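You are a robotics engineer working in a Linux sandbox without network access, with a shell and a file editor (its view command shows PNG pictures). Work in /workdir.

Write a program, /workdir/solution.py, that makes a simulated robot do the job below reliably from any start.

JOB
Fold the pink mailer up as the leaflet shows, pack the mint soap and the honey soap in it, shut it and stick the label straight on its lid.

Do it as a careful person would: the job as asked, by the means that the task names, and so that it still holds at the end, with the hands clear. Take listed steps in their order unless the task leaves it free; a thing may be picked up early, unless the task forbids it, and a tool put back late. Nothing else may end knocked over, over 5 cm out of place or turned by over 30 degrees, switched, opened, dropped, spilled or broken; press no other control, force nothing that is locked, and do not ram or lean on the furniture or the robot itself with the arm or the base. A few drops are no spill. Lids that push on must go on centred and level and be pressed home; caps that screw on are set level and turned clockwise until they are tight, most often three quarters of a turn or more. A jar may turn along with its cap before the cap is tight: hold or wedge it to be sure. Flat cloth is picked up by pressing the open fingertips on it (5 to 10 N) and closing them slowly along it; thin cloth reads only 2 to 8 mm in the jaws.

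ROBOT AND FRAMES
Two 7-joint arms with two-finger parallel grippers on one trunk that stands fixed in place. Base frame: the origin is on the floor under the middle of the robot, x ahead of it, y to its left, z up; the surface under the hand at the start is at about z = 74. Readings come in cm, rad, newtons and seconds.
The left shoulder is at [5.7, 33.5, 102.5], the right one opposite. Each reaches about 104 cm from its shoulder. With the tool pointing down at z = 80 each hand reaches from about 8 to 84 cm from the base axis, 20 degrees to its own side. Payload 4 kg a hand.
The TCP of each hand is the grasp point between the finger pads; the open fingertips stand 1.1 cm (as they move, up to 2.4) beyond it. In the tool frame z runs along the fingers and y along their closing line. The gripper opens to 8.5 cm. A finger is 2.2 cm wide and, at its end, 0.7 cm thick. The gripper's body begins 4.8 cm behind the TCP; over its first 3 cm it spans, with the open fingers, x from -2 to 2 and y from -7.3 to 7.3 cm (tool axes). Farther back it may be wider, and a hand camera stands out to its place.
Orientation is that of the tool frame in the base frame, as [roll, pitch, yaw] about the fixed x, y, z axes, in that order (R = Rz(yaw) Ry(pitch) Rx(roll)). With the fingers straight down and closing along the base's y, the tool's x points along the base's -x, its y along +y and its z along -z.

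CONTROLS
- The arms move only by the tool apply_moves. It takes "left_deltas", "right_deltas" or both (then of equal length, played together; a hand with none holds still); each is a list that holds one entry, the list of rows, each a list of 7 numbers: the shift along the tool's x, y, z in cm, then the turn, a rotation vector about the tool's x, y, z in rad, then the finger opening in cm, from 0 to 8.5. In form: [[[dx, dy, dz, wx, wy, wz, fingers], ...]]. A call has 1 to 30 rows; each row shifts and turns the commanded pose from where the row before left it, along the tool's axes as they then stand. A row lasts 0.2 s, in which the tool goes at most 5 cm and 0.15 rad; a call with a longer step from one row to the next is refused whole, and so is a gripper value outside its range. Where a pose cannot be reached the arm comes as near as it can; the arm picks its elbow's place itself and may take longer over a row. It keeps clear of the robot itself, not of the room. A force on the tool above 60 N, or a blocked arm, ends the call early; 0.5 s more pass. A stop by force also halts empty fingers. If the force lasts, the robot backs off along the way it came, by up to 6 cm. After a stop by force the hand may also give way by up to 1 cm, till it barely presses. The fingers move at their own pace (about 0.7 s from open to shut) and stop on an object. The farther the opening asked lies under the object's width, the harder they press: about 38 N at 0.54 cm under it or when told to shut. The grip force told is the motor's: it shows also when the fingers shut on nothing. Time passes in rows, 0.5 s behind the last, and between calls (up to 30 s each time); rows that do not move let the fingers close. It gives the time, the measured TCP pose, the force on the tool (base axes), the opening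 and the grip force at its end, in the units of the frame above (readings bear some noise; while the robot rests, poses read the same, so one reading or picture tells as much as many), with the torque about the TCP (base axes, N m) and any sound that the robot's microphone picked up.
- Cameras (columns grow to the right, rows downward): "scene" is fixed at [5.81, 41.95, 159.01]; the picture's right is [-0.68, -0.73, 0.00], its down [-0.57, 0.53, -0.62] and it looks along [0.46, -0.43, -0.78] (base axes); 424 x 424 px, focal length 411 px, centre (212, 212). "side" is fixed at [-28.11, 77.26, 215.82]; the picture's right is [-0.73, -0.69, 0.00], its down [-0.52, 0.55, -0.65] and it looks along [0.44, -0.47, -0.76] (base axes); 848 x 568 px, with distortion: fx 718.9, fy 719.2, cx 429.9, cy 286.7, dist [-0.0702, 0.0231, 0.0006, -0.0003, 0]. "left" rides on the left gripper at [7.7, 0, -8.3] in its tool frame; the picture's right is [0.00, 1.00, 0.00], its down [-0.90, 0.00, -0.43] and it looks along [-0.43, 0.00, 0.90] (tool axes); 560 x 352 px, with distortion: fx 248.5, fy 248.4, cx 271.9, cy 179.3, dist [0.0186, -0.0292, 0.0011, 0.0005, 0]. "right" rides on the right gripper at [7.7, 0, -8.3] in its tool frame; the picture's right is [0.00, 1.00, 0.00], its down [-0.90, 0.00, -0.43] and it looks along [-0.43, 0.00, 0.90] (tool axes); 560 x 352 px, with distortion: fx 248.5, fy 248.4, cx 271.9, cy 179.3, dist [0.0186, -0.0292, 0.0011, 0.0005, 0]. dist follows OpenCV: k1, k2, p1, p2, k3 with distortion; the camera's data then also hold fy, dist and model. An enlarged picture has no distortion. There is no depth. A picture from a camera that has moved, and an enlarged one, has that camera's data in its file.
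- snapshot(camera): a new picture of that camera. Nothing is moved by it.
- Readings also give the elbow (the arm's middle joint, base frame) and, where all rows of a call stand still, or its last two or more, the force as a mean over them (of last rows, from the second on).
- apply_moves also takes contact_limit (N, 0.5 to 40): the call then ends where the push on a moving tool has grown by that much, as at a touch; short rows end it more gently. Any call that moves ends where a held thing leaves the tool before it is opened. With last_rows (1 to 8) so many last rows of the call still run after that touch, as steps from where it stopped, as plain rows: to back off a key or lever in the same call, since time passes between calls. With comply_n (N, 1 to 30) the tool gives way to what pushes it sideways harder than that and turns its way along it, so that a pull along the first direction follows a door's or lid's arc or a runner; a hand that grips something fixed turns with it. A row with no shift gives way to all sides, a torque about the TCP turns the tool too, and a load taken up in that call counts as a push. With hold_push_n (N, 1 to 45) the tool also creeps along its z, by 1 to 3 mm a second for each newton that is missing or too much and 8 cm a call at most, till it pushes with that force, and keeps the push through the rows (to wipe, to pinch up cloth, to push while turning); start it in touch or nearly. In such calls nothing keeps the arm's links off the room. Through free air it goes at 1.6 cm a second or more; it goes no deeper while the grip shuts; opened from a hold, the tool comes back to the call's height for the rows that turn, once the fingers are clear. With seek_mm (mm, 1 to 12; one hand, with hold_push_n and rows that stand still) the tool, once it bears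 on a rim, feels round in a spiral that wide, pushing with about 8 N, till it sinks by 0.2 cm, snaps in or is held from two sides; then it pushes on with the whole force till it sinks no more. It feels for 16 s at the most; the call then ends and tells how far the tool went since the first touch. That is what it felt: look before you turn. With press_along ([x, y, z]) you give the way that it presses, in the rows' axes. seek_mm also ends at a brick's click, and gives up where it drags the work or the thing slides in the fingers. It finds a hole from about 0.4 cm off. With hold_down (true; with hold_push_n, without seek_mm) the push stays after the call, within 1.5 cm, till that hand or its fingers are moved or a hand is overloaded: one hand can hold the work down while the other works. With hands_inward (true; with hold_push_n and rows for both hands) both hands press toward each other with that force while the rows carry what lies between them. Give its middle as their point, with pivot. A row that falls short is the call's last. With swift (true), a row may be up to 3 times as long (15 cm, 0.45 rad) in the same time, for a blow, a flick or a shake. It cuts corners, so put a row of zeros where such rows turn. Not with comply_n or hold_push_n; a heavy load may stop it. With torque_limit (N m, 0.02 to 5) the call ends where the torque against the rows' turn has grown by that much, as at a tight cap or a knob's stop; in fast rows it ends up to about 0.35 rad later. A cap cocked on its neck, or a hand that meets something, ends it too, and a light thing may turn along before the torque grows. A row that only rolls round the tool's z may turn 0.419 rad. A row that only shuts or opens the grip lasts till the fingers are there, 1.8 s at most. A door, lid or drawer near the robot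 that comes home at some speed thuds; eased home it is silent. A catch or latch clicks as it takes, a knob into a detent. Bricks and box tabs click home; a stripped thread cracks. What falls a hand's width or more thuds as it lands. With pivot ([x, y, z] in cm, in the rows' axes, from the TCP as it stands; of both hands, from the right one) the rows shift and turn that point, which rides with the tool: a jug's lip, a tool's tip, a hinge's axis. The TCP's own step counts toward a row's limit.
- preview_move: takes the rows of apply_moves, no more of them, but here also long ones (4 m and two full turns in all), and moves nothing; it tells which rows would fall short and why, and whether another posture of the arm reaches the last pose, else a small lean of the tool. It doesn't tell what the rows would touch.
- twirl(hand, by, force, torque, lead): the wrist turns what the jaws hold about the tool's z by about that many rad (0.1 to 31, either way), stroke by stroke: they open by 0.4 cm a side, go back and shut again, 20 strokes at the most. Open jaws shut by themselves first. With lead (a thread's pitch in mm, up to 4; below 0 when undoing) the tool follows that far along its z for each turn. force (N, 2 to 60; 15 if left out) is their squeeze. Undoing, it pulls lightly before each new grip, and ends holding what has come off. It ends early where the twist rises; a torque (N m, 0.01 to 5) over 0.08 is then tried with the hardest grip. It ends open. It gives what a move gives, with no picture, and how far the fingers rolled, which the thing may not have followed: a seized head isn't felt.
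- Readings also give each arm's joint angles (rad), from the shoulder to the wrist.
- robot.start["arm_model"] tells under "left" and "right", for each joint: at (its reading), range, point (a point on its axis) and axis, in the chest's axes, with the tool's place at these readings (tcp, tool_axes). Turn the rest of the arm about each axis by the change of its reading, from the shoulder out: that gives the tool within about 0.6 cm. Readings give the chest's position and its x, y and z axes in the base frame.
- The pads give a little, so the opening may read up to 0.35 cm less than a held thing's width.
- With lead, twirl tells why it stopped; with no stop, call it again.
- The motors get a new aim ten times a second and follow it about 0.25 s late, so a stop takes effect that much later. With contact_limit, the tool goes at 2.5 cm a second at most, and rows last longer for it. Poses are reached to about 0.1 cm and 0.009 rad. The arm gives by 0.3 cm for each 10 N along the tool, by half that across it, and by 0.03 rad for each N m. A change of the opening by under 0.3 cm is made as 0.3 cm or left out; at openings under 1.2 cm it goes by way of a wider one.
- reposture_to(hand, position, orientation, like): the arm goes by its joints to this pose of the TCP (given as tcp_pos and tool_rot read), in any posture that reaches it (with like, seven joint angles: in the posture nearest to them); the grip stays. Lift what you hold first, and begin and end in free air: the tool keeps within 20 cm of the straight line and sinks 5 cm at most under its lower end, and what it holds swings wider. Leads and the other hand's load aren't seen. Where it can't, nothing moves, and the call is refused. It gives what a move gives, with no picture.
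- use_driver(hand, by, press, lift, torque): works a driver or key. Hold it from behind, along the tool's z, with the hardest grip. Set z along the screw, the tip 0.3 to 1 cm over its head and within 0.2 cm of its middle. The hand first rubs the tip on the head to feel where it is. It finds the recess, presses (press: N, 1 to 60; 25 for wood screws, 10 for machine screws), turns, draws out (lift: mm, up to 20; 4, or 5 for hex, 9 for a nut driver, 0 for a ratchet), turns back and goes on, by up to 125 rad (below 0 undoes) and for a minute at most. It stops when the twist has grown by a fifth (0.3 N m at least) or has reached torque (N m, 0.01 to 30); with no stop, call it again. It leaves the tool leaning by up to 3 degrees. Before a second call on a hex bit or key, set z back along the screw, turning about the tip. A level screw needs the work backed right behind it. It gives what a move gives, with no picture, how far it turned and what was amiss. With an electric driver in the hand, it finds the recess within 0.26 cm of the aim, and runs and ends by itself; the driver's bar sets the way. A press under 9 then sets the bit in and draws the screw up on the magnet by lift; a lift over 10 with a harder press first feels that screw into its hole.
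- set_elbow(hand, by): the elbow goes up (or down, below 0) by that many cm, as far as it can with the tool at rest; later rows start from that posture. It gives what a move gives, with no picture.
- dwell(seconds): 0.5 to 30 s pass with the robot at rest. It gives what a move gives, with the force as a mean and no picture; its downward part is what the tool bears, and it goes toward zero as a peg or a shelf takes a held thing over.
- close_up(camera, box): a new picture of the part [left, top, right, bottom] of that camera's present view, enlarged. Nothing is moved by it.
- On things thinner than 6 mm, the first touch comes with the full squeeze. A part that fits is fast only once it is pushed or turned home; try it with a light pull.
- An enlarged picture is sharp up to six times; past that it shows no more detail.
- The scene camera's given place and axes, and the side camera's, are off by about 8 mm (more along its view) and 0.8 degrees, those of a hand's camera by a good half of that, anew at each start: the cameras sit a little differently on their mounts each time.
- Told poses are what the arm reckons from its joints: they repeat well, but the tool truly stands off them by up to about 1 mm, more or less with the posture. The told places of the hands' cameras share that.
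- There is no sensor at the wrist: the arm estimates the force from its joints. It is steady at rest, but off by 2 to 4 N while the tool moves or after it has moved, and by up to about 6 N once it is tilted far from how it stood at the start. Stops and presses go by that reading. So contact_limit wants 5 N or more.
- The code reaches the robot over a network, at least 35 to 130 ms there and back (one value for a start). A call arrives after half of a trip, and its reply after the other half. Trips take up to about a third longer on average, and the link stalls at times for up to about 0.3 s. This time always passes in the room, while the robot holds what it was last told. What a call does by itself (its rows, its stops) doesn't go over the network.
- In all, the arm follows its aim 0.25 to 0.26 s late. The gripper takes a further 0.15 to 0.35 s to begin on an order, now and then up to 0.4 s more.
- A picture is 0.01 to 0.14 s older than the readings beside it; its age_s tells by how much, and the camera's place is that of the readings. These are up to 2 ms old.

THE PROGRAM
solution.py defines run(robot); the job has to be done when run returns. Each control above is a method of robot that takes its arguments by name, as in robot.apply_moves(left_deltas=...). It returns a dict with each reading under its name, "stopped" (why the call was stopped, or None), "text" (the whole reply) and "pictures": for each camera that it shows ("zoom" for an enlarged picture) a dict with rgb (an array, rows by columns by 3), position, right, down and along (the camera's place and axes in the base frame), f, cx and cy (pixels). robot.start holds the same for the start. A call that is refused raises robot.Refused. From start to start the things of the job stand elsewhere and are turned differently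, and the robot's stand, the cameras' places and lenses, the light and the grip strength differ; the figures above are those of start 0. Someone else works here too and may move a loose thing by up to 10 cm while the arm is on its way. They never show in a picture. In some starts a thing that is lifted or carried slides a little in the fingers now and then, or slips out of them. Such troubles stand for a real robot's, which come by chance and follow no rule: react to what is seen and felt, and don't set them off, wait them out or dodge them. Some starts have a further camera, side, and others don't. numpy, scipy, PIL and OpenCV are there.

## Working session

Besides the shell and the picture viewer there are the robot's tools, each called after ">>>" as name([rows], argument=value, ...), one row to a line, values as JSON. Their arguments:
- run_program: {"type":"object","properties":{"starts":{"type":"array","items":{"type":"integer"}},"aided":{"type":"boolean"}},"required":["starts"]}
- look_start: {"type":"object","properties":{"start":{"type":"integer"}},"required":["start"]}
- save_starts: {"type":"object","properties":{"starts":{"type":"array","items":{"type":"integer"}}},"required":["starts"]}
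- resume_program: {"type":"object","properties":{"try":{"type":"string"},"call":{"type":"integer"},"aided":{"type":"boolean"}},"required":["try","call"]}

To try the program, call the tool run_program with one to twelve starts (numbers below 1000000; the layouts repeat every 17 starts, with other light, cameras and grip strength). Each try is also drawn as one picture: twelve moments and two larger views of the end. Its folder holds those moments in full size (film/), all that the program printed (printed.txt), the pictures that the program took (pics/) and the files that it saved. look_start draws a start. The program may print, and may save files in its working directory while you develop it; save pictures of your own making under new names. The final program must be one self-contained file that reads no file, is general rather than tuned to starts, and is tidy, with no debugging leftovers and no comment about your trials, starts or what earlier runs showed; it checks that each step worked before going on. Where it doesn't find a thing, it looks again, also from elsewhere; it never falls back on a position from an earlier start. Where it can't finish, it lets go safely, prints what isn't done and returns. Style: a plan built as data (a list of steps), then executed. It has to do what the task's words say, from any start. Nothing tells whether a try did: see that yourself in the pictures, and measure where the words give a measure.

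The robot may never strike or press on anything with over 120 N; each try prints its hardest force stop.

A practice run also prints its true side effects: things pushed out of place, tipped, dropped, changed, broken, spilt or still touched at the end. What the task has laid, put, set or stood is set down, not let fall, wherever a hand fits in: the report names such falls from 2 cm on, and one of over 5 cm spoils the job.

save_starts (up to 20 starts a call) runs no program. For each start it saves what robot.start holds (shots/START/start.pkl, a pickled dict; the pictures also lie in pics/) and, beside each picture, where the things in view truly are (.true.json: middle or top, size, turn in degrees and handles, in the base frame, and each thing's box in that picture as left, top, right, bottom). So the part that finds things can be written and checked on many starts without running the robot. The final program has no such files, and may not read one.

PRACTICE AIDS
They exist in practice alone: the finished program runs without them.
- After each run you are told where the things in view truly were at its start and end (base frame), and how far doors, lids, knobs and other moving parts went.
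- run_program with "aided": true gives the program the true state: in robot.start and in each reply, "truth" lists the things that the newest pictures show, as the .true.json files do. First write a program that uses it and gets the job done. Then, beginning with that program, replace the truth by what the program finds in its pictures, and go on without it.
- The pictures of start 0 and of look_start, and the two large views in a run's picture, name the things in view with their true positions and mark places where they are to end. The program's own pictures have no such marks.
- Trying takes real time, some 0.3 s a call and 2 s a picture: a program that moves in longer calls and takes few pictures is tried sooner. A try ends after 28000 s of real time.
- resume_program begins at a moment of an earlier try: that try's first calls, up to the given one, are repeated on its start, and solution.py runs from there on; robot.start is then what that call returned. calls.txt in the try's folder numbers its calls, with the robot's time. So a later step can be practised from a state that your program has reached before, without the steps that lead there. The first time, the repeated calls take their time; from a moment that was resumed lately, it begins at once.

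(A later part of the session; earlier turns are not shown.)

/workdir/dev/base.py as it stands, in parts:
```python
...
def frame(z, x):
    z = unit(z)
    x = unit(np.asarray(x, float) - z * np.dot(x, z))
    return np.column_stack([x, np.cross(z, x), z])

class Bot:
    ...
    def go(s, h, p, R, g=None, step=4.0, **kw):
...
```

>>> run_program(starts=[0], aided=true)

```text
start 0: the program ran to its end; ended at 7 s after 8 calls; force stops 0; side effects: none; picture: runs/002_start0/film.png
truly, at the start (base frame, cm): pink mailer middle [53.2, 4.1, 74.1], turned -165.0 degrees; mint soap middle [38.8, 17.8, 75.0], turned 150.0 degrees; pink mailer inside top [53.3, 3.7, 74.2], turned -165.0 degrees; honey soap middle [53.0, 35.5, 75.0], turned -131.0 degrees; label middle [60.1, -35.9, 81.5], turned -107.0 degrees; pink mailer right lid wing middle [47.0, -13.4, 74.1], turned to 0.0 degrees (shut 90.0, open 0.0); pink mailer tuck flap middle [58.8, -17.7, 74.1], turned to -0.0 degrees (shut 90.0, open 0.0); pink mailer lid middle [57.0, -10.7, 74.1], turned to -0.0 degrees (shut 90.0, open 0.0); pink mailer right back ear middle [44.4, -5.9, 74.1], turned to 0.0 degrees (shut 90.0, open 0.0); label stand middle [63.4, -36.9, 77.7], turned -107.0 degrees; pink mailer back wall middle [55.1, -3.4, 74.1], turned to -0.0 degrees (shut 90.0, open 0.0); pink mailer front wall middle [51.2, 11.5, 74.1], turned to 0.0 degrees (shut 90.0, open 0.0); pink mailer left front ear middle [61.9, 14.1, 74.1], turned to -0.0 degrees (shut 90.0, open 0.0); pink mailer left lid wing middle [67.0, -8.2, 74.1], turned to 0.0 degrees (shut 90.0, open 0.0); pink mailer right outer wall middle [41.6, 1.1, 74.1], turned to -0.0 degrees (shut 90.0, open 0.0); pink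 mailer right wall top middle [38.7, 0.4, 74.1], turned to -0.0 degrees (shut 90.0, open 0.0)
truly, at the end (base frame, cm): pink mailer middle [53.2, 4.1, 74.1], turned -165.0 degrees; mint soap middle [38.8, 17.8, 75.0], turned 150.0 degrees; pink mailer inside top [53.3, 3.7, 74.2], turned -165.0 degrees; honey soap middle [53.0, 35.5, 75.0], turned -131.0 degrees; label middle [60.1, -35.9, 81.5], turned -107.0 degrees; pink mailer back wall middle [55.1, -3.4, 74.1], turned to -0.0 degrees (shut 90.0, open 0.0); pink mailer left outer wall middle [64.7, 7.1, 74.1], turned to -0.0 degrees (shut 90.0, open 0.0); pink mailer left back ear middle [65.7, -0.4, 74.1], turned to 0.0 degrees (shut 90.0, open 0.0); pink mailer left wall top middle [67.6, 7.8, 74.1], turned to -0.0 degrees (shut 90.0, open 0.0); pink mailer front wall middle [51.2, 11.5, 74.1], turned to 0.0 degrees (shut 90.0, open 0.0); pink mailer left front ear middle [61.9, 14.1, 74.1], turned to -0.0 degrees (shut 90.0, open 0.0); pink mailer lid middle [57.0, -10.7, 74.1], turned to -0.0 degrees (shut 90.0, open 0.0); pink mailer left inner wall middle [70.5, 8.6, 74.1], turned to -0.0 degrees (shut 90.0, open 0.0); pink mailer left lid wing middle [67.0, -8.2, 74.1], turned to 0.0 degrees (shut 90.0, open 0.0); pink mailer right back ear middle [44.4, -5.9, 74.1], turned to 0.0 degrees (shut 90.0, open 0.0); pink mailer right outer wall middle [41.6, 1.1, 74.1], turned to -0.0 degrees (shut 90.0, open 0.0)
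truly, parts that move: pink mailer right lid wing turns from 90 (shut) to 0 (open) degrees: 0 at the start, 0 to 0 on the way, 0 at the end; pink mailer tuck flap turns from 90 (shut) to 0 (open) degrees: -0 at the start, -0 to -0 on the way, -0 at the end; pink mailer lid turns from 90 (shut) to 0 (open) degrees: -0 at the start, -0 to -0 on the way, -0 at the end; pink mailer right back ear turns from 90 (shut) to 0 (open) degrees: 0 at the start, 0 to 0 on the way, 0 at the end; pink mailer back wall turns from 90 (shut) to 0 (open) degrees: -0 at the start, -0 to -0 on the way, -0 at the end; pink mailer front wall turns from 90 (shut) to 0 (open) degrees: 0 at the start, 0 to 0 on the way, 0 at the end; pink mailer left front ear turns from 90 (shut) to 0 (open) degrees: -0 at the start, -0 to -0 on the way, -0 at the end; pink mailer left lid wing turns from 90 (shut) to 0 (open) degrees: 0 at the start, 0 to 0 on the way, 0 at the end
7, -0.02, 0.01]
left_grip_width: 8.51
left_gripper_force: 0.1
left_joint angles: [-0.571, 0.742, -1.292, 1.466, 0.712, 1.463, 2.419]
left_elbow: [28.98, 49.0, 133.88]
right_tcp_pos: [44.94, -25.06, 109.98]
right_tool_rot: [3.14, 0.004, 3.141]
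right_wrist_force: [1.1, 1.4, 0.7]
right_moment: [-0.19, -0.08, 0.02]
right_grip_width: 8.51
right_gripper_force: 0.1
right_joint angles: [-0.49, 0.326, -0.969, 1.438, 0.269, 1.513, 2.674]
right_elbow: [17.11, -39.8, 142.52]
right joints allow a turn about the tool's z of: [5.934, -1.047]
chest position: [-0.0, 0.01, 102.5]
chest axes: [[1.0, 0.0, 0.0], [0.0, 1.0, 0.0], [0.0, 0.0, 1.0]] dict_keys([])
time: 6.6
left_tcp_pos: [58.0, 2.96, 100.04]
left_tool_rot: [-3.141, -1.33, 0.0]
left_wrist_force: [-3.0, -0.2, -4.7]
left_moment: [-0.09, -0.75, -0.01]
left_grip_width: 8.51
left_gripper_force: 0.1
left_joint angles: [0.288, 0.93, -1.0, 2.084, -0.906, -1.717, 0.745]
left_elbow: [38.31, 24.3, 128.09]
right_tcp_pos: [45.0, -25.0, 109.98]
right_tool_rot: [-3.142, 0.0, -3.142]
right_wrist_force: [0.5, 2.0, 1.2]
right_moment: [-0.31, -0.22, 0.07]
right_grip_width: 8.51
right_gripper_force: 0.1
right_joint angles: [-0.483, 0.332, -0.967, 1.433, 0.272, 1.518, 2.67]
right_elbow: [17.32, -39.89, 142.39]
left joints allow a turn about the tool's z of: [2.618, -4.014]
chest position: [-0.0, 0.01, 102.5]
chest axes: [[1.0, 0.0, 0.0], [0.0, 1.0, 0.0], [0.0, 0.0, 1.0]]
dict_keys(['stopped', 'text', 'taken', 'truth', 'pictures']) taken
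{'position': array([ 51.74,   2.87, 109.53]), 'right': array([-0.0017, -1.    , -0.0025]), 'down': array([-0.6339,  0.003 , -0.7734]), 'along': array([ 7.734e-01,  2.000e-04, -6.340e-01]), 'f': 446.6, 'cx': 541.8, 'cy': 355.9, 'age_s': 0.031} (350, 560, 3)
{'position': array([ 51.75,   2.88, 109.52]), 'right': array([-0.002 , -1.    , -0.0027]), 'down': array([-0.634 ,  0.0034, -0.7734]), 'along': array([ 7.734e-01,  2.000e-04, -6.340e-01]), 'f': 489.4, 'cx': 263.8, 'cy': 356.4, 'age_s': 0.018} (350, 560, 3)
{'position': array([ 51.75,   2.89, 109.52]), 'right': array([-0.0022, -1.    , -0.0029]), 'down': array([-0.634 ,  0.0037, -0.7734]), 'along': array([ 7.734e-01,  1.000e-04, -6.340e-01]), 'f': 423.1, 'cx': -11.2, 'cy': 355.5, 'age_s': 0.015} (350, 560, 3)
{'position': array([ 51.75,   2.89, 109.51]), 'right': array([-0.0024, -1.    , -0.003 ]), 'down': array([-0.634 ,  0.0039, -0.7733]), 'along': array([ 0.7733,  0.    , -0.634 ]), 'f': 494.8, 'cx': 263.9, 'cy': 181.7, 'age_s': 0.036} (350, 560, 3)
```

```bash
cd /workdir; ls -R runs | head -50; head -c 1500 runs/002_start0/printed.txt; cat runs/002_start0/calls.txt
```

```text
runs:
002_start0

runs/002_start0:
calls.txt
film
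film.png
pics
printed.txt
solution.py

runs/002_start0/film:
00_0s.png
01_0s.png
02_0s.png
03_7s.png
04_7s.png
05_7s.png
06_7s.png
07_7s.png
08_7s.png
09_7s.png
10_7s.png
11_7s.png

runs/002_start0/pics:
000_left.json
000_left.png
000_right.json
000_right.png
000_scene.json
000_scene.png
000_side.json
000_side.png
004_left.json
004_left.png
005_zoom.json
005_zoom.png
006_zoom.json
006_zoom.png
007_zoom.json
007_zoom.png
008_zoom.json
008_zoom.png
009_side.json
009_side.png
/workdir/runs/002_start0 ['.link', 'solution.py', 'printed.txt', 'pics'] True 3.13.15 (main, Aug  5 2026, 12:25:43) [GCC 15.3.0]
[{'name': 'pink mailer', 'centre': [53.2, 4.1, 74.1], 'size': [18.1, 9.8, 0.2], 'yaw': -165.0, 'tilt': 0, 'foot_top_z': [74.0, 74.2]}, {'name': 'mint soap', 'centre': [38.8, 17.8, 75.0], 'size': [7.0, 4.8, 2.0], 'yaw': 150.0, 'tilt': 0, 'foot_top_z': [74.0, 76.0]}, {'name': 'pink mailer inside', 'top': [53.3, 3.7, 74.2], 'size': [14.2, 7.2], 'yaw': -165.0}, {'name': 'honey soap', 'centre': [53.0, 35.5, 75.0], 'size': [7.0, 4.8, 2.0], 'yaw': -131.0, 'tilt': 0, 'foot_top_z': [74.0, 76.0]}, {'name': 'label', 'centre': [60.1, -35.9, 81.5], 'size': [5.8, 7.0, 0.0], 'yaw': -107.0, 'tilt': 0, 'foot_top_z': [81.5, 81.6]}, {'name': 'pink mailer right lid wing', 'centre': [47.0, -13.4, 74.1], 'handles': [[45.4, -14.8, 74.1]], 'moves': 'turns', 'axis': [-0.25, 0.97, 0.0], 'pivot': [49.0, -12.7, 74.1], 'now': 0.0, 'shut_open': [90.0, 0.0]}, {'name': 'pink mailer tuck flap', 'centre': [58.8, -17.7, 74.1], 'handles': [[59.3, -19.4, 74.1]], 'moves': 'turns', 'axis': [-0.97, -0.25, 0.0], 'pivot': [58.2, -15.3, 74.1], 'now': -0.0, 'shut_open': [90.0, 0.0]}, {'name': 'pink mailer lid', 'centre': [57.0, -10.7, 74.1], 'moves': 'turns', 'axis': [-0.97, -0.25, 0.0], 'pivot': [55.8, -6.1, 74.1], 'now':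 -0.0, 'shut_open': [90.0, 0.0]}, {'name': 'pink mailer right back ear', 'centre': [44.4, -5.9, 74.1], 'handles': [[42.8, -6.0, 74.1]], 'moves': 'turns', 'axis': [-0.25, 0.91 1.4 s apply_moves
2 6.6 s apply_moves
3 6.7 s snapshot
4 6.9 s close_up
5 7.0 s close_up
6 7.1 s close_up
7 7.2 s close_up
8 7.4 s snapshot
```

View /workdir/runs/002_start0/pics/004_left.png

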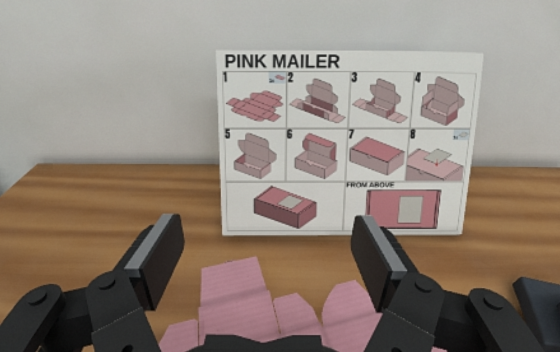

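View /workdir/runs/002_start0/film.png

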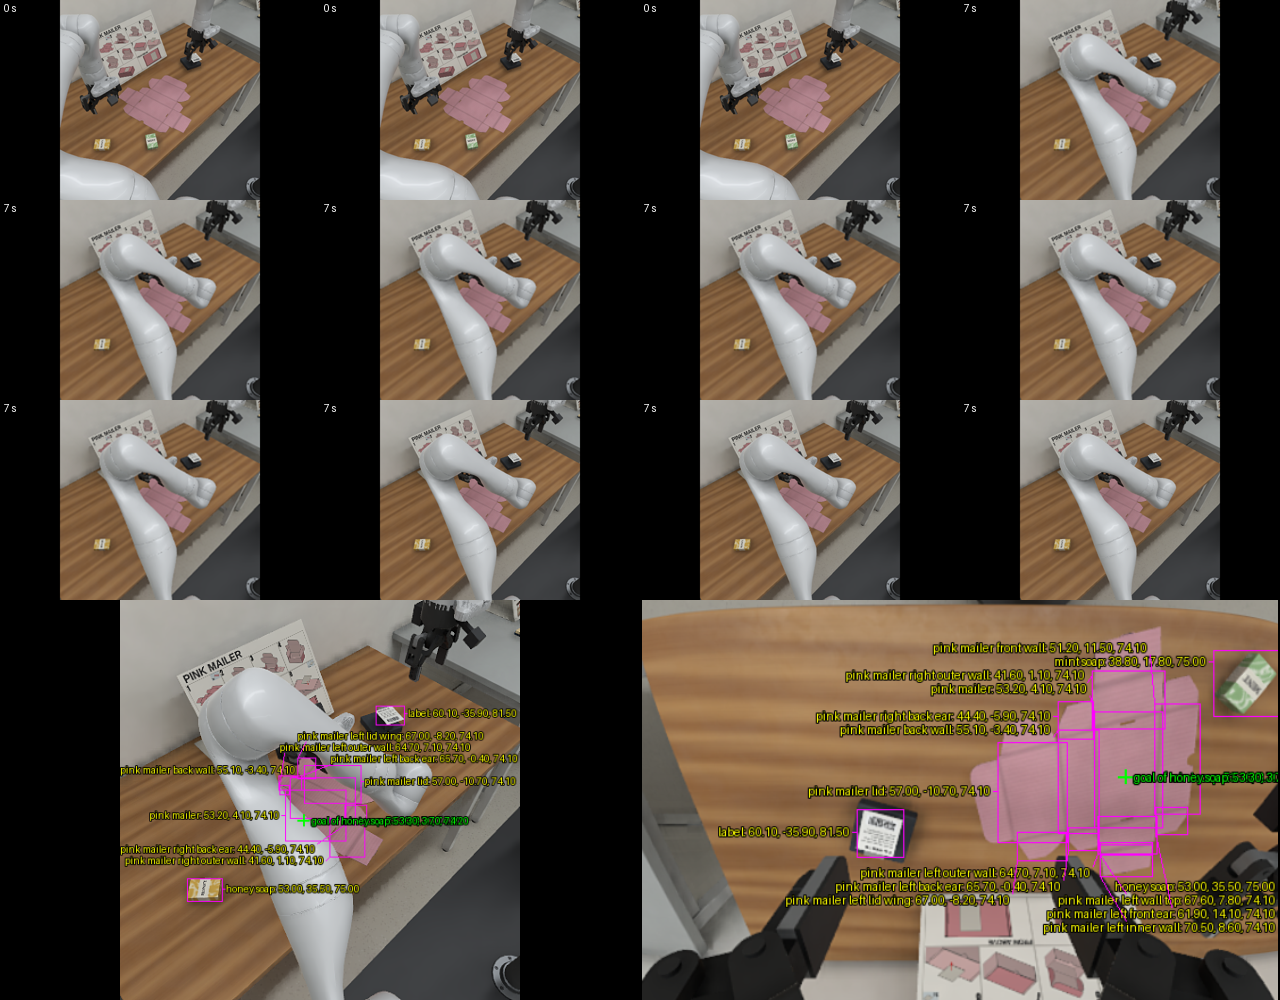

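```bash
cd /workdir; cat dev/base.py > solution.py; cat >> solution.py <<'EOF'

def run(robot):
    b = Bot(robot)
    r = b.go('right', [45, -25, 110], frame([0,0,-1],[-1,0,0]))
    r = b.go('left', [58, 3, 100], frame([1,0,-0.25],[0,0,1]))
    for box in ([218,66,348,148],[340,66,480,154],[218,120,348,190],[340,120,475,190],[218,175,348,240],[340,175,470,240],[395,120,475,185],[218,66,298,126]):
        r = robot.close_up(camera='left', box=box)
    r = b.go('left', [50, 25, 100], frame([0,0,-1],[-1,0,0]))
    r = b.go('left', [50, 2, 100], frame([-0.43,0,-0.9],[-1,0,0]))
    r = robot.snapshot(camera='left')
    r = b.go('left', [50, 25, 100], frame([0,0,-1],[-1,0,0]))
    r = b.go('right', [56, -22, 88], frame([0,-1,-0.4],[0,0,1]))
    r = robot.snapshot(camera='right')
    r = robot.close_up(camera='right', box=[140,50,420,230])
    r = b.go('right', [50, -35, 88], frame([1,0,-0.3],[0,0,1]))
    r = robot.snapshot(camera='right')
    r = robot.close_up(camera='right', box=[140,50,420,230])
EOF
```

```text
(no output)
```

>>> run_program(starts=[0])

```text
start 0: the program ran to its end; ended at 21 s after 20 calls; force stops 0; side effects: none; picture: runs/003_start0/film.png
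truly, at the start (base frame, cm): pink mailer middle [53.2, 4.1, 74.1], turned -165.0 degrees; mint soap middle [38.8, 17.8, 75.0], turned 150.0 degrees; pink mailer inside top [53.3, 3.7, 74.2], turned -165.0 degrees; honey soap middle [53.0, 35.5, 75.0], turned -131.0 degrees; label middle [60.1, -35.9, 81.5], turned -107.0 degrees; pink mailer right lid wing middle [47.0, -13.4, 74.1], turned to 0.0 degrees (shut 90.0, open 0.0); pink mailer tuck flap middle [58.8, -17.7, 74.1], turned to -0.0 degrees (shut 90.0, open 0.0); pink mailer lid middle [57.0, -10.7, 74.1], turned to -0.0 degrees (shut 90.0, open 0.0); pink mailer right back ear middle [44.4, -5.9, 74.1], turned to 0.0 degrees (shut 90.0, open 0.0); label stand middle [63.4, -36.9, 77.7], turned -107.0 degrees; pink mailer back wall middle [55.1, -3.4, 74.1], turned to -0.0 degrees (shut 90.0, open 0.0); pink mailer front wall middle [51.2, 11.5, 74.1], turned to 0.0 degrees (shut 90.0, open 0.0); pink mailer left front ear middle [61.9, 14.1, 74.1], turned to -0.0 degrees (shut 90.0, open 0.0); pink mailer left lid wing middle [67.0, -8.2, 74.1], turned to 0.0 degrees (shut 90.0, open 0.0); pink mailer right outer wall middle [41.6, 1.1, 74.1], turned to -0.0 degrees (shut 90.0, open 0.0); pink mailer right wall top middle [38.7, 0.4, 74.1], turned to -0.0 degrees (shut 90.0, open 0.0)
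truly, at the end (base frame, cm): pink mailer middle [53.2, 4.1, 74.1], turned -165.0 degrees; mint soap middle [38.8, 17.8, 75.0], turned 150.0 degrees; pink mailer inside top [53.3, 3.7, 74.2], turned -165.0 degrees; honey soap middle [53.0, 35.5, 75.0], turned -131.0 degrees; label middle [60.1, -35.9, 81.5], turned -107.0 degrees; pink mailer tuck flap middle [58.8, -17.7, 74.1], turned to -0.0 degrees (shut 90.0, open 0.0); pink mailer right lid wing middle [47.0, -13.4, 74.1], turned to 0.0 degrees (shut 90.0, open 0.0); label stand middle [63.4, -36.9, 77.7], turned -107.0 degrees; pink mailer lid middle [57.0, -10.7, 74.1], turned to -0.0 degrees (shut 90.0, open 0.0); pink mailer front wall middle [51.2, 11.5, 74.1], turned to 0.0 degrees (shut 90.0, open 0.0); pink mailer right back ear middle [44.4, -5.9, 74.1], turned to 0.0 degrees (shut 90.0, open 0.0); pink mailer left front ear middle [61.9, 14.1, 74.1], turned to -0.0 degrees (shut 90.0, open 0.0); pink mailer back wall middle [55.1, -3.4, 74.1], turned to -0.0 degrees (shut 90.0, open 0.0); pink mailer right front ear middle [40.7, 8.6, 74.1], turned to -0.0 degrees (shut 90.0, open 0.0); pink mailer left lid wing middle [67.0, -8.2, 74.1], turned to 0.0 degrees (shut 90.0, open 0.0); pink mailer left outer wall middle [64.7, 7.1, 74.1], turned to -0.0 degrees (shut 90.0, open 0.0)
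truly, parts that move: pink mailer right lid wing turns from 90 (shut) to 0 (open) degrees: 0 at the start, 0 to 0 on the way, 0 at the end; pink mailer tuck flap turns from 90 (shut) to 0 (open) degrees: -0 at the start, -0 to -0 on the way, -0 at the end; pink mailer lid turns from 90 (shut) to 0 (open) degrees: -0 at the start, -0 to -0 on the way, -0 at the end; pink mailer right back ear turns from 90 (shut) to 0 (open) degrees: 0 at the start, 0 to 0 on the way, 0 at the end; pink mailer back wall turns from 90 (shut) to 0 (open) degrees: -0 at the start, -0 to -0 on the way, -0 at the end; pink mailer front wall turns from 90 (shut) to 0 (open) degrees: 0 at the start, 0 to 0 on the way, 0 at the end; pink mailer left front ear turns from 90 (shut) to 0 (open) degrees: -0 at the start, -0 to -0 on the way, -0 at the end; pink mailer left lid wing turns from 90 (shut) to 0 (open) degrees: 0 at the start, 0 to 0 on the way, 0 at the end
```

```bash
cd /workdir; ls runs/003_start0/pics | grep png; cat > dev/mont.py <<'EOF'
import sys,cv2,numpy as np
def mont(files,out,cols=3,w=560,h=None):
    ims=[]
    for f in files:
        i=cv2.imread(f)
        i=cv2.resize(i,(w,int(round(i.shape[0]*w/i.shape[1]))),interpolation=cv2.INTER_AREA if i.shape[1]>w else cv2.INTER_CUBIC)
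        cv2.putText(i,f.split('/')[-1][:-4],(3,12),0,0.45,(0,255,255),1)
        ims.append(i)
    rows=[]
    for k in range(0,len(ims),cols):
        r=ims[k:k+cols]; H=max(i.shape[0] for i in r)
        r=[np.pad(i,((0,H-i.shape[0]),(0,0),(0,0))) for i in r]
        while len(r)<cols: r.append(r[0]*0)
        rows.append(np.hstack(r))
    cv2.imwrite(out,np.vstack(rows))
if __name__=='__main__':
    mont(sys.argv[4:],sys.argv[1],int(sys.argv[2]),int(sys.argv[3]))
EOF
python3 dev/mont.py pics/m.png 2 800 $(ls runs/003_start0/pics/*zoom.png | head -8)
python3 dev/mont.py pics/m2.png 2 700 $(ls runs/003_start0/pics/*.png | tail -5)
```

```text
000_left.png
000_right.png
000_scene.png
000_side.png
004_zoom.png
005_zoom.png
006_zoom.png
007_zoom.png
008_zoom.png
009_zoom.png
010_zoom.png
011_zoom.png
015_left.png
019_right.png
020_zoom.png
022_right.png
023_zoom.png
```

View /workdir/pics/m.png

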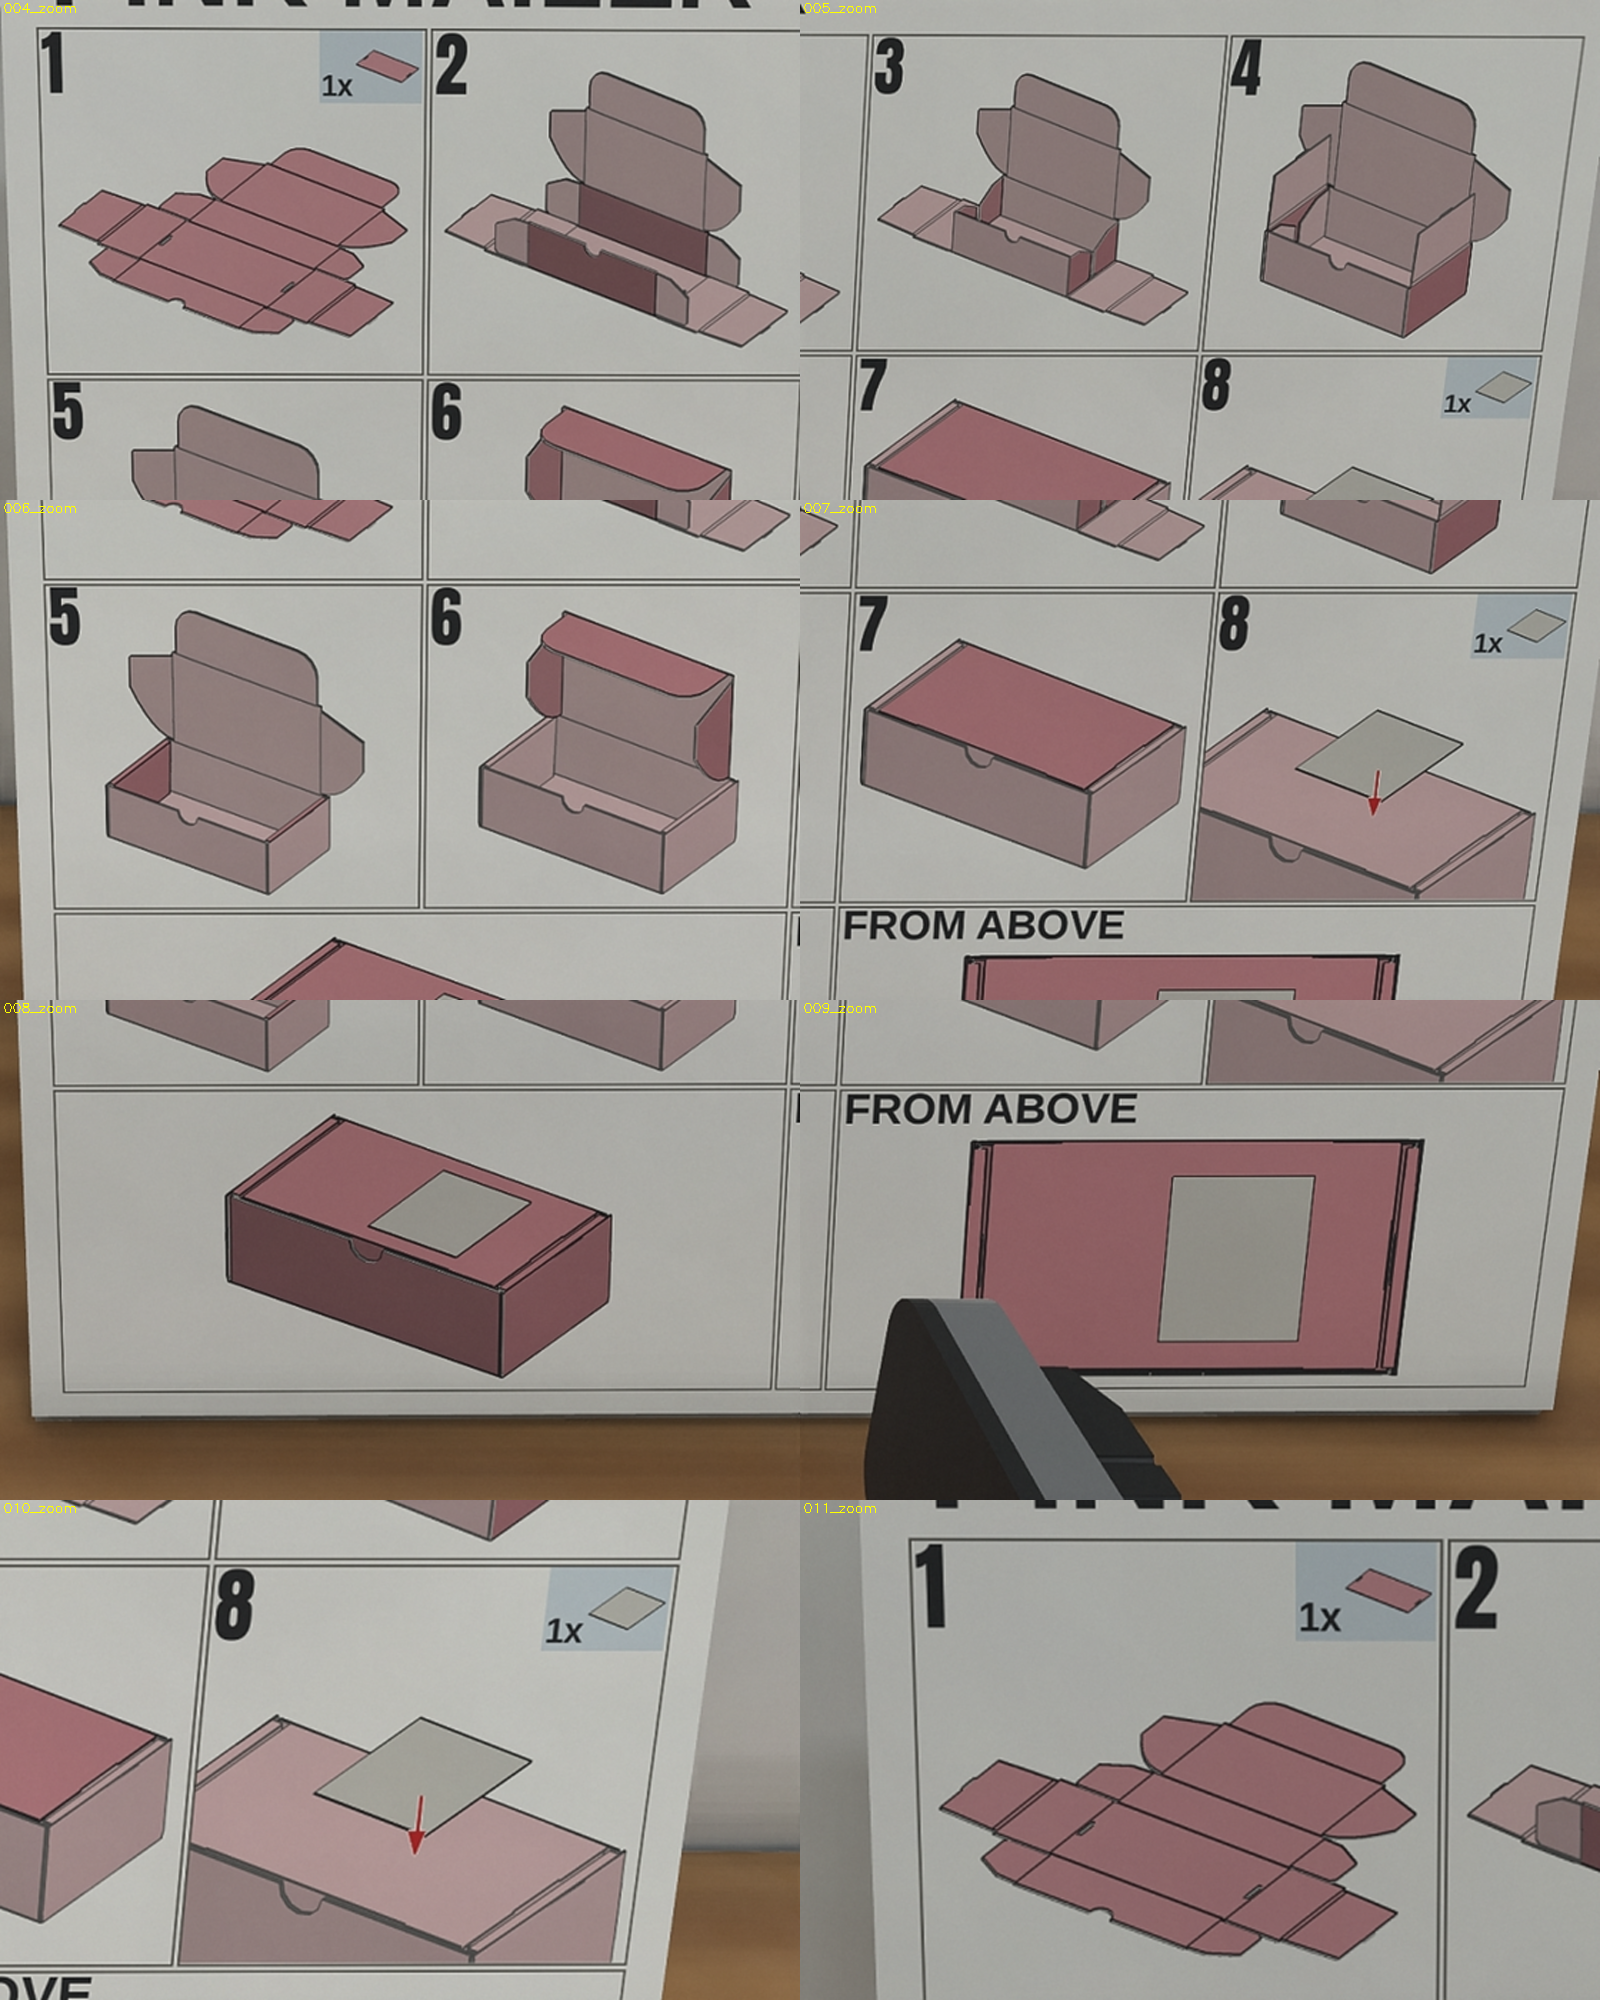

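View /workdir/pics/m2.png

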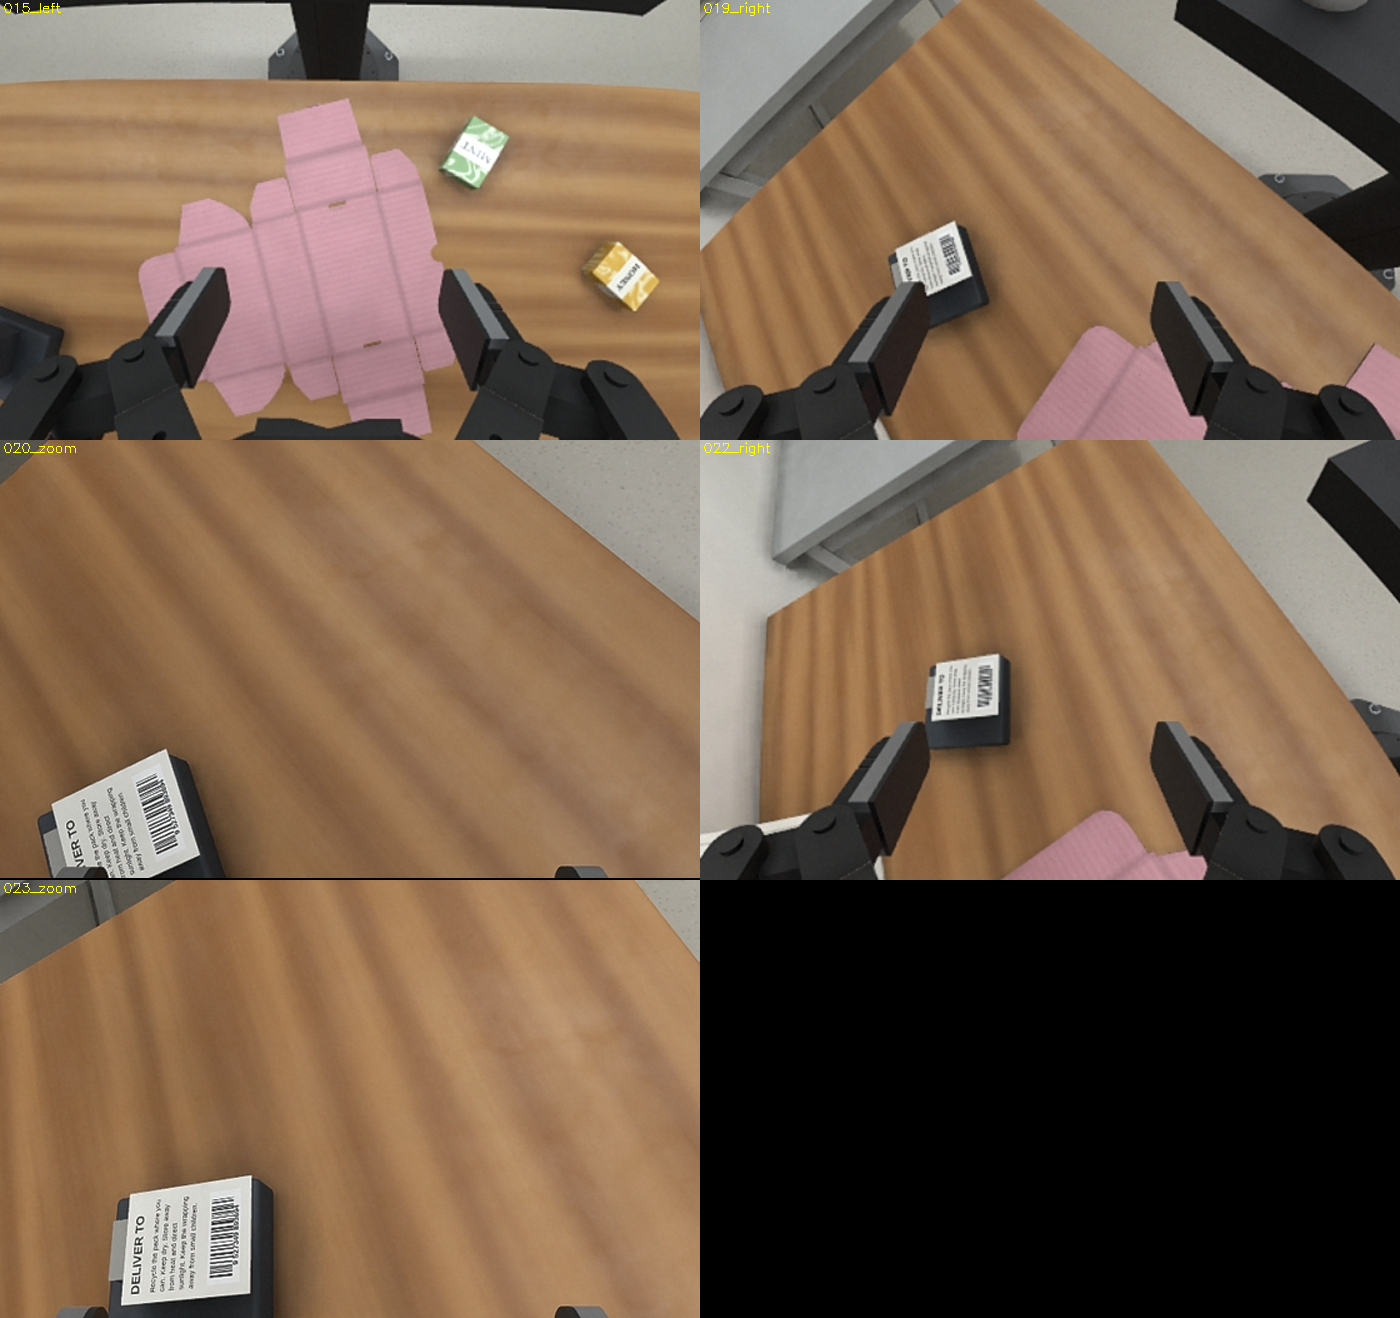

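```bash
cd /workdir; cat > dev/base.py <<'EOF'
import math, time
import numpy as np
import cv2
from scipy.spatial.transform import Rotation as Rot
np.set_printoptions(precision=2, suppress=True, linewidth=200)
HANDS = ('left', 'right')
UP = np.array([0, 0, 1.0])

def unit(v):
    v = np.asarray(v, float)
    return v / np.linalg.norm(v)

def frame(z, x):
    z = unit(z)
    x = unit(np.asarray(x, float) - z * np.dot(x, z))
    return np.column_stack([x, np.cross(z, x), z])

def rz(deg):
    return Rot.from_euler('z', deg, degrees=True).as_matrix()

def tool(head, lean=0.0, toward=0.0):
    """Fingers down, camera side to heading `head`; the wrist leans by `lean` toward heading `toward`."""
    t = math.radians(toward)
    return Rot.from_rotvec(math.radians(lean) * np.array([-math.sin(t), math.cos(t), 0])).as_matrix() @ rz(head) @ np.diag([1.0, -1, -1])

def tip_len(g):
    return 1.1 + math.sqrt(5.75 ** 2 - (g / 2 - 0.55) ** 2) - 4.4

class Bot:
    def __init__(s, robot):
        s.r = robot
        s.last = robot.start
        s.grip = {}
        s.t0 = time.time()
        for h in HANDS:
            s.grip[h] = min(8.5, s.last[h + '_grip_width'])
    def pose(s, h):
        return np.array(s.last[h + '_tcp_pos'], float), Rot.from_euler('xyz', s.last[h + '_tool_rot']).as_matrix()
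    def rows(s, h, way, step=4.0, turn=0.14):
        p, R = s.pose(h)
        out = []
        for q, Q, g in way:
            w = Rot.from_matrix(R.T @ Q).as_rotvec()
            n = max(1, int(math.ceil(max(np.linalg.norm(q - p) / step, np.linalg.norm(w) / turn))))
            d = (np.asarray(q) - p) / n
            for i in range(n):
                out.append([float(x) for x in list(R.T @ d) + list(w / n) + [g]])
                R = R @ Rot.from_rotvec(w / n).as_matrix()
            p = np.asarray(q, float)
        return out
    def path(s, h, way, step=4.0, **kw):
        rows = s.rows(h, way, step)
        s.grip[h] = way[-1][2]
        for i in range(0, len(rows), 30):
            s.last = s.r.apply_moves(**{h + '_deltas': [rows[i:i + 30]]}, **kw)
            if s.last['stopped']:
                break
        s.say(h)
        return s.last
    def go(s, h, p, R, g=None, step=4.0, **kw):
        g = s.grip[h] if g is None else g
        return s.path(h, [(np.asarray(p, float), R, g)], step, **kw)
    def say(s, h):
        L = s.last
        extra = [l for l in L['text'].split('\n') if not l.startswith(('time', 'left_', 'right_', 'chest', 'left joints', 'right joints'))]
        print('t%.1f/%.0f' % (L['time'], time.time() - s.t0), h, L[h + '_tcp_pos'], L[h + '_tool_rot'], 'F', L[h + '_wrist_force'], 'g', L[h + '_grip_width'], L['stopped'], extra)
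    def truth(s, rep=None):
        T = {t['name']: t for t in (rep or s.last).get('truth', [])}
        out = []
        for n, t in sorted(T.items()):
            if 'now' in t:
                out.append('%s %.0f' % (''.join(w[0] for w in n.split()[2:]), t['now']))
        if 'pink mailer' in T:
            t = T['pink mailer']
            out.append('box %s %s tilt %s' % (t['centre'], t['yaw'], t['tilt']))
        print('   ', '; '.join(out))
        return T
    def zoom(s, cam, point, half=20):
        c = s.r.start['pictures'][cam]
        d = np.asarray(point, float) - c['position']
        z = d @ c['along']
        u, v, w = c['cx'] + c['f'] * (d @ c['right']) / z, c['cy'] + c['f'] * (d @ c['down']) / z, c['f'] * half / z
        H, W = c['rgb'].shape[:2]
        hh = w * H / W
        r = s.r.close_up(camera=cam, box=[int(max(0, u - w)), int(max(0, v - hh)), int(min(W, u + w)), int(min(H, v + hh))])
        s.truth(r)
        return r
EOF
cat dev/base.py > solution.py; cat >> solution.py <<'EOF'

def run(robot):
    b = Bot(robot)
    c = np.array([40.3, 3.2, 74.0]); M = rz(-2)
    W = lambda x, y, z: c + M @ np.array([x, y, z])
    b.go('right', [45, -30, 105], tool(180))
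    b.go('left', W(12, 0, 22), tool(180, 25, 0))
    robot.snapshot(camera='left')
    robot.close_up(camera='left', box=[100,0,460,226])
    b.go('left', W(0, 0, 6), tool(180), 0)
    b.go('left', W(0, 0, 2), tool(180), 0, step=0.3, contact_limit=5)
    b.truth()
    for i in range(3):
        b.last = robot.apply_moves(left_deltas=[[[0,0,0,0,0,0,0]]*3]); b.say('left')
    for i in range(4):
        b.last = robot.apply_moves(left_deltas=[[[0,0,0.1,0,0,0,0],[0,0,0,0,0,0,0],[0,0,0,0,0,0,0]]]); b.say('left')
    for i in range(2):
        b.last = robot.apply_moves(left_deltas=[[[0,0,0,0,0,0,0]]*3]); b.say('left')
    b.last = robot.apply_moves(left_deltas=[[[0,0,-2,0,0,0,0]]*1]); b.say('left')
    b.go('left', W(0, 0, 3), tool(180), 8.5)
    b.go('left', W(0, 0, 0), tool(180), 8.5, step=0.3, contact_limit=5)
    b.last = robot.apply_moves(left_deltas=[[[0,0,0,0,0,0,8.5]]*3], hold_push_n=8); b.say('left')
    b.last = robot.apply_moves(left_deltas=[[[1,0,0,0,0,0,8.5]]*5], hold_push_n=8); b.say('left')
    b.truth()
    b.zoom('scene', c, 30)
    b.last = robot.apply_moves(left_deltas=[[[0,0,0,0,0,0.05,8.5]]*6], hold_push_n=8); b.say('left')
    b.truth()
    b.zoom('scene', c, 30)
    b.last = robot.apply_moves(left_deltas=[[[0,0,-2,0,0,0,8.5]]*3]); b.say('left')
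    b.zoom('side', c, 30)
EOF
```

```text
(no output)
```

>>> run_program(starts=[8], aided=true)

```text
start 8: the program ran to its end; ended at 28 s after 25 calls; force stops 0; side effects: none; picture: runs/004_start8/film.png
truly, at the start (base frame, cm): pink mailer middle [40.3, 3.2, 74.1], turned -92.0 degrees; mint soap middle [58.4, 30.7, 75.0], turned -158.0 degrees; pink mailer inside top [40.7, 3.2, 74.2], turned -92.0 degrees; honey soap middle [47.1, 41.4, 75.0], turned -120.0 degrees; label middle [51.1, -24.7, 81.5], turned -98.0 degrees; pink mailer right lid wing middle [55.4, -7.6, 74.1], turned to 0.0 degrees (shut 90.0, open 0.0); pink mailer right back ear middle [47.5, -8.0, 74.1], turned to 0.0 degrees (shut 90.0, open 0.0); pink mailer lid middle [55.6, 2.7, 74.1], turned to -0.0 degrees (shut 90.0, open 0.0); pink mailer back wall middle [48.0, 3.0, 74.1], turned to -0.0 degrees (shut 90.0, open 0.0); pink mailer tuck flap middle [62.9, 2.5, 74.1], turned to -0.0 degrees (shut 90.0, open 0.0); pink mailer right outer wall middle [39.9, -8.7, 74.1], turned to -0.0 degrees (shut 90.0, open 0.0); label stand middle [54.6, -25.2, 77.7], turned -98.0 degrees; pink mailer right wall top middle [39.8, -11.7, 74.1], turned to -0.0 degrees (shut 90.0, open 0.0); pink mailer right inner wall middle [39.7, -14.7, 74.1], turned to -0.0 degrees (shut 90.0, open 0.0); pink mailer left lid wing middle [56.0, 13.0, 74.1], turned to 0.0 degrees (shut 90.0, open 0.0); pink mailer right front ear middle [32.4, -7.5, 74.1], turned to -0.0 degrees (shut 90.0, open 0.0)
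truly, at the end (base frame, cm): pink mailer middle [40.3, 3.2, 74.1], turned -92.0 degrees; mint soap middle [58.4, 30.7, 75.0], turned -158.0 degrees; pink mailer inside top [40.7, 3.2, 74.2], turned -92.0 degrees; honey soap middle [47.1, 41.4, 75.0], turned -120.0 degrees; label middle [51.1, -24.7, 81.5], turned -98.0 degrees; pink mailer back wall middle [48.0, 3.0, 74.1], turned to -0.0 degrees (shut 90.0, open 0.0); pink mailer front wall middle [32.6, 3.4, 74.1], turned to 0.0 degrees (shut 90.0, open 0.0); pink mailer left outer wall middle [40.7, 15.1, 74.1], turned to -0.0 degrees (shut 90.0, open 0.0); pink mailer left back ear middle [48.2, 13.9, 74.1], turned to 0.0 degrees (shut 90.0, open 0.0); pink mailer right outer wall middle [39.9, -8.7, 74.1], turned to -0.0 degrees (shut 90.0, open 0.0); pink mailer left front ear middle [33.1, 14.4, 74.1], turned to -0.0 degrees (shut 90.0, open 0.0); pink mailer right back ear middle [47.5, -8.0, 74.1], turned to 0.0 degrees (shut 90.0, open 0.0); pink mailer left wall top middle [40.8, 18.1, 74.1], turned to -0.0 degrees (shut 90.0, open 0.0); pink mailer right front ear middle [32.4, -7.5, 74.1], turned to -0.0 degrees (shut 90.0, open 0.0); pink mailer lid middle [55.6, 2.7, 74.1], turned to -0.0 degrees (shut 90.0, open 0.0); pink mailer right wall top middle [39.8, -11.7, 74.1], turned to -0.0 degrees (shut 90.0, open 0.0)
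truly, parts that move: pink mailer right lid wing turns from 90 (shut) to 0 (open) degrees: 0 at the start, 0 to 0 on the way, 0 at the end; pink mailer right back ear turns from 90 (shut) to 0 (open) degrees: 0 at the start, 0 to 0 on the way, 0 at the end; pink mailer lid turns from 90 (shut) to 0 (open) degrees: -0 at the start, -0 to -0 on the way, -0 at the end; pink mailer back wall turns from 90 (shut) to 0 (open) degrees: -0 at the start, -0 to -0 on the way, -0 at the end; pink mailer tuck flap turns from 90 (shut) to 0 (open) degrees: -0 at the start, -0 to -0 on the way, -0 at the end; pink mailer right outer wall turns from 90 (shut) to 0 (open) degrees: -0 at the start, -0 to -0 on the way, -0 at the end; pink mailer right wall top turns from 90 (shut) to 0 (open) degrees: -0 at the start, -0 to -0 on the way, -0 at the end; pink mailer right inner wall turns from 90 (shut) to 0 (open) degrees: -0 at the start, -0 to -0 on the way, -0 at the end
g 0.0 None []
t12.3/10 left [41.33, 3.81, 80.18] [-3.131, -0.019, -3.129] F [0.1, -1.9, -0.3] g 0.0 None []
t13.5/11 left [41.33, 3.78, 80.09] [-3.131, -0.019, -3.129] F [0.1, -1.4, 0.1] g 0.0 None []
t14.7/11 left [41.32, 3.79, 80.06] [-3.131, -0.019, -3.129] F [0.3, -1.2, 0.0] g 0.0 None []
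t15.9/12 left [41.33, 3.8, 79.93] [-3.131, -0.019, -3.129] F [-0.2, -1.8, 0.0] g 0.0 None []
t17.1/13 left [41.31, 3.8, 79.83] [-3.131, -0.019, -3.129] F [0.1, -1.5, 0.3] g 0.0 None []
t18.2/14 left [41.31, 3.8, 79.84] [-3.131, -0.019, -3.129] F [0.2, -1.6, 0.4] g 0.0 None []
t19.4/15 left [41.31, 3.8, 79.84] [-3.131, -0.019, -3.129] F [0.1, -1.7, 0.3] g 0.0 None []
t20.2/15 left [41.31, 3.78, 81.82] [-3.131, -0.018, -3.129] F [0.0, -0.9, -1.7] g 0.0 None []
t21.5/16 left [41.15, 3.79, 80.59] [-3.127, -0.016, -3.13] F [0.3, -0.5, -0.2] g 8.51 None ['left hand out of reach, approached as far as the arm can: row 1 (row 1: joint 1 at its end (1 is at the shoulder); short by 1.3 cm and 0.017 rad)']
t23.1/17 left [41.18, 3.83, 79.49] [-3.126, -0.01, -3.121] F [1.5, -0.4, -0.4] g 8.51 None ['left hand out of reach, approached as far as the arm can: row 5 (row 5: joint 1 at its end (1 is at the shoulder); short by 0.4 cm and 0.017 rad)']
t24.3/18 left [41.27, 3.89, 78.44] [-3.128, -0.01, -3.121] F [1.6, -0.7, 0.1] g 8.51 None []
t25.1/18 left [40.87, 3.9, 78.3] [-3.126, -0.01, -3.121] F [1.0, -0.1, -0.1] g 8.51 None ['left hand out of reach, approached as far as the arm can: row 1 (row 1: joint 1 at its end (1 is at the shoulder); short by 0.5 cm and 0.0 rad)']
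    bw -0; fw 0; lbe 0; lfe -0; low -0; lwt -0; l -0; rbe 0; rfe -0; row -0; rwt -0; box [40.3, 3.2, 74.1] -92.0 tilt 0
    bw -0; fw 0; lbe 0; lfe -0; low -0; lwt -0; l -0; rbe 0; rfe -0; row -0; rwt -0; box [40.3, 3.2, 74.1] -92.0 tilt 0
t27.0/20 left [41.0, 3.93, 76.76] [-3.124, -0.007, 2.896] F [0.2, 0.7, -0.1] g 8.51 None ['left hand out of reach, approached as far as the arm can: row 6 (row 6: joint 1 at its end (1 is at the shoulder); short by 0.0 cm and 0.017 rad)']
    bw -0; fw 0; lbe 0; lfe -0; low -0; lwt -0; l -0; rbe 0; rfe -0; row -0; rwt -0; box [40.3, 3.2, 74.1] -92.0 tilt 0
    bw -0; fw 0; lbe 0; lfe -0; low -0; lwt -0; l -0; rbe 0; rfe -0; row -0; rwt -0; box [40.3, 3.2, 74.1] -92.0 tilt 0
t28.3/21 left [40.9, 4.01, 82.8] [-3.124, -0.005, 2.887] F [1.8, -1.1, -1.2] g 8.51 None []
    bw -0; fw 0; lbe 0; lfe -0; low -0; lwt -0; l -0; rbe 0; rfe -0; row -0; rwt -0; box [40.3, 3.2, 74.1] -92.0 tilt 0
```

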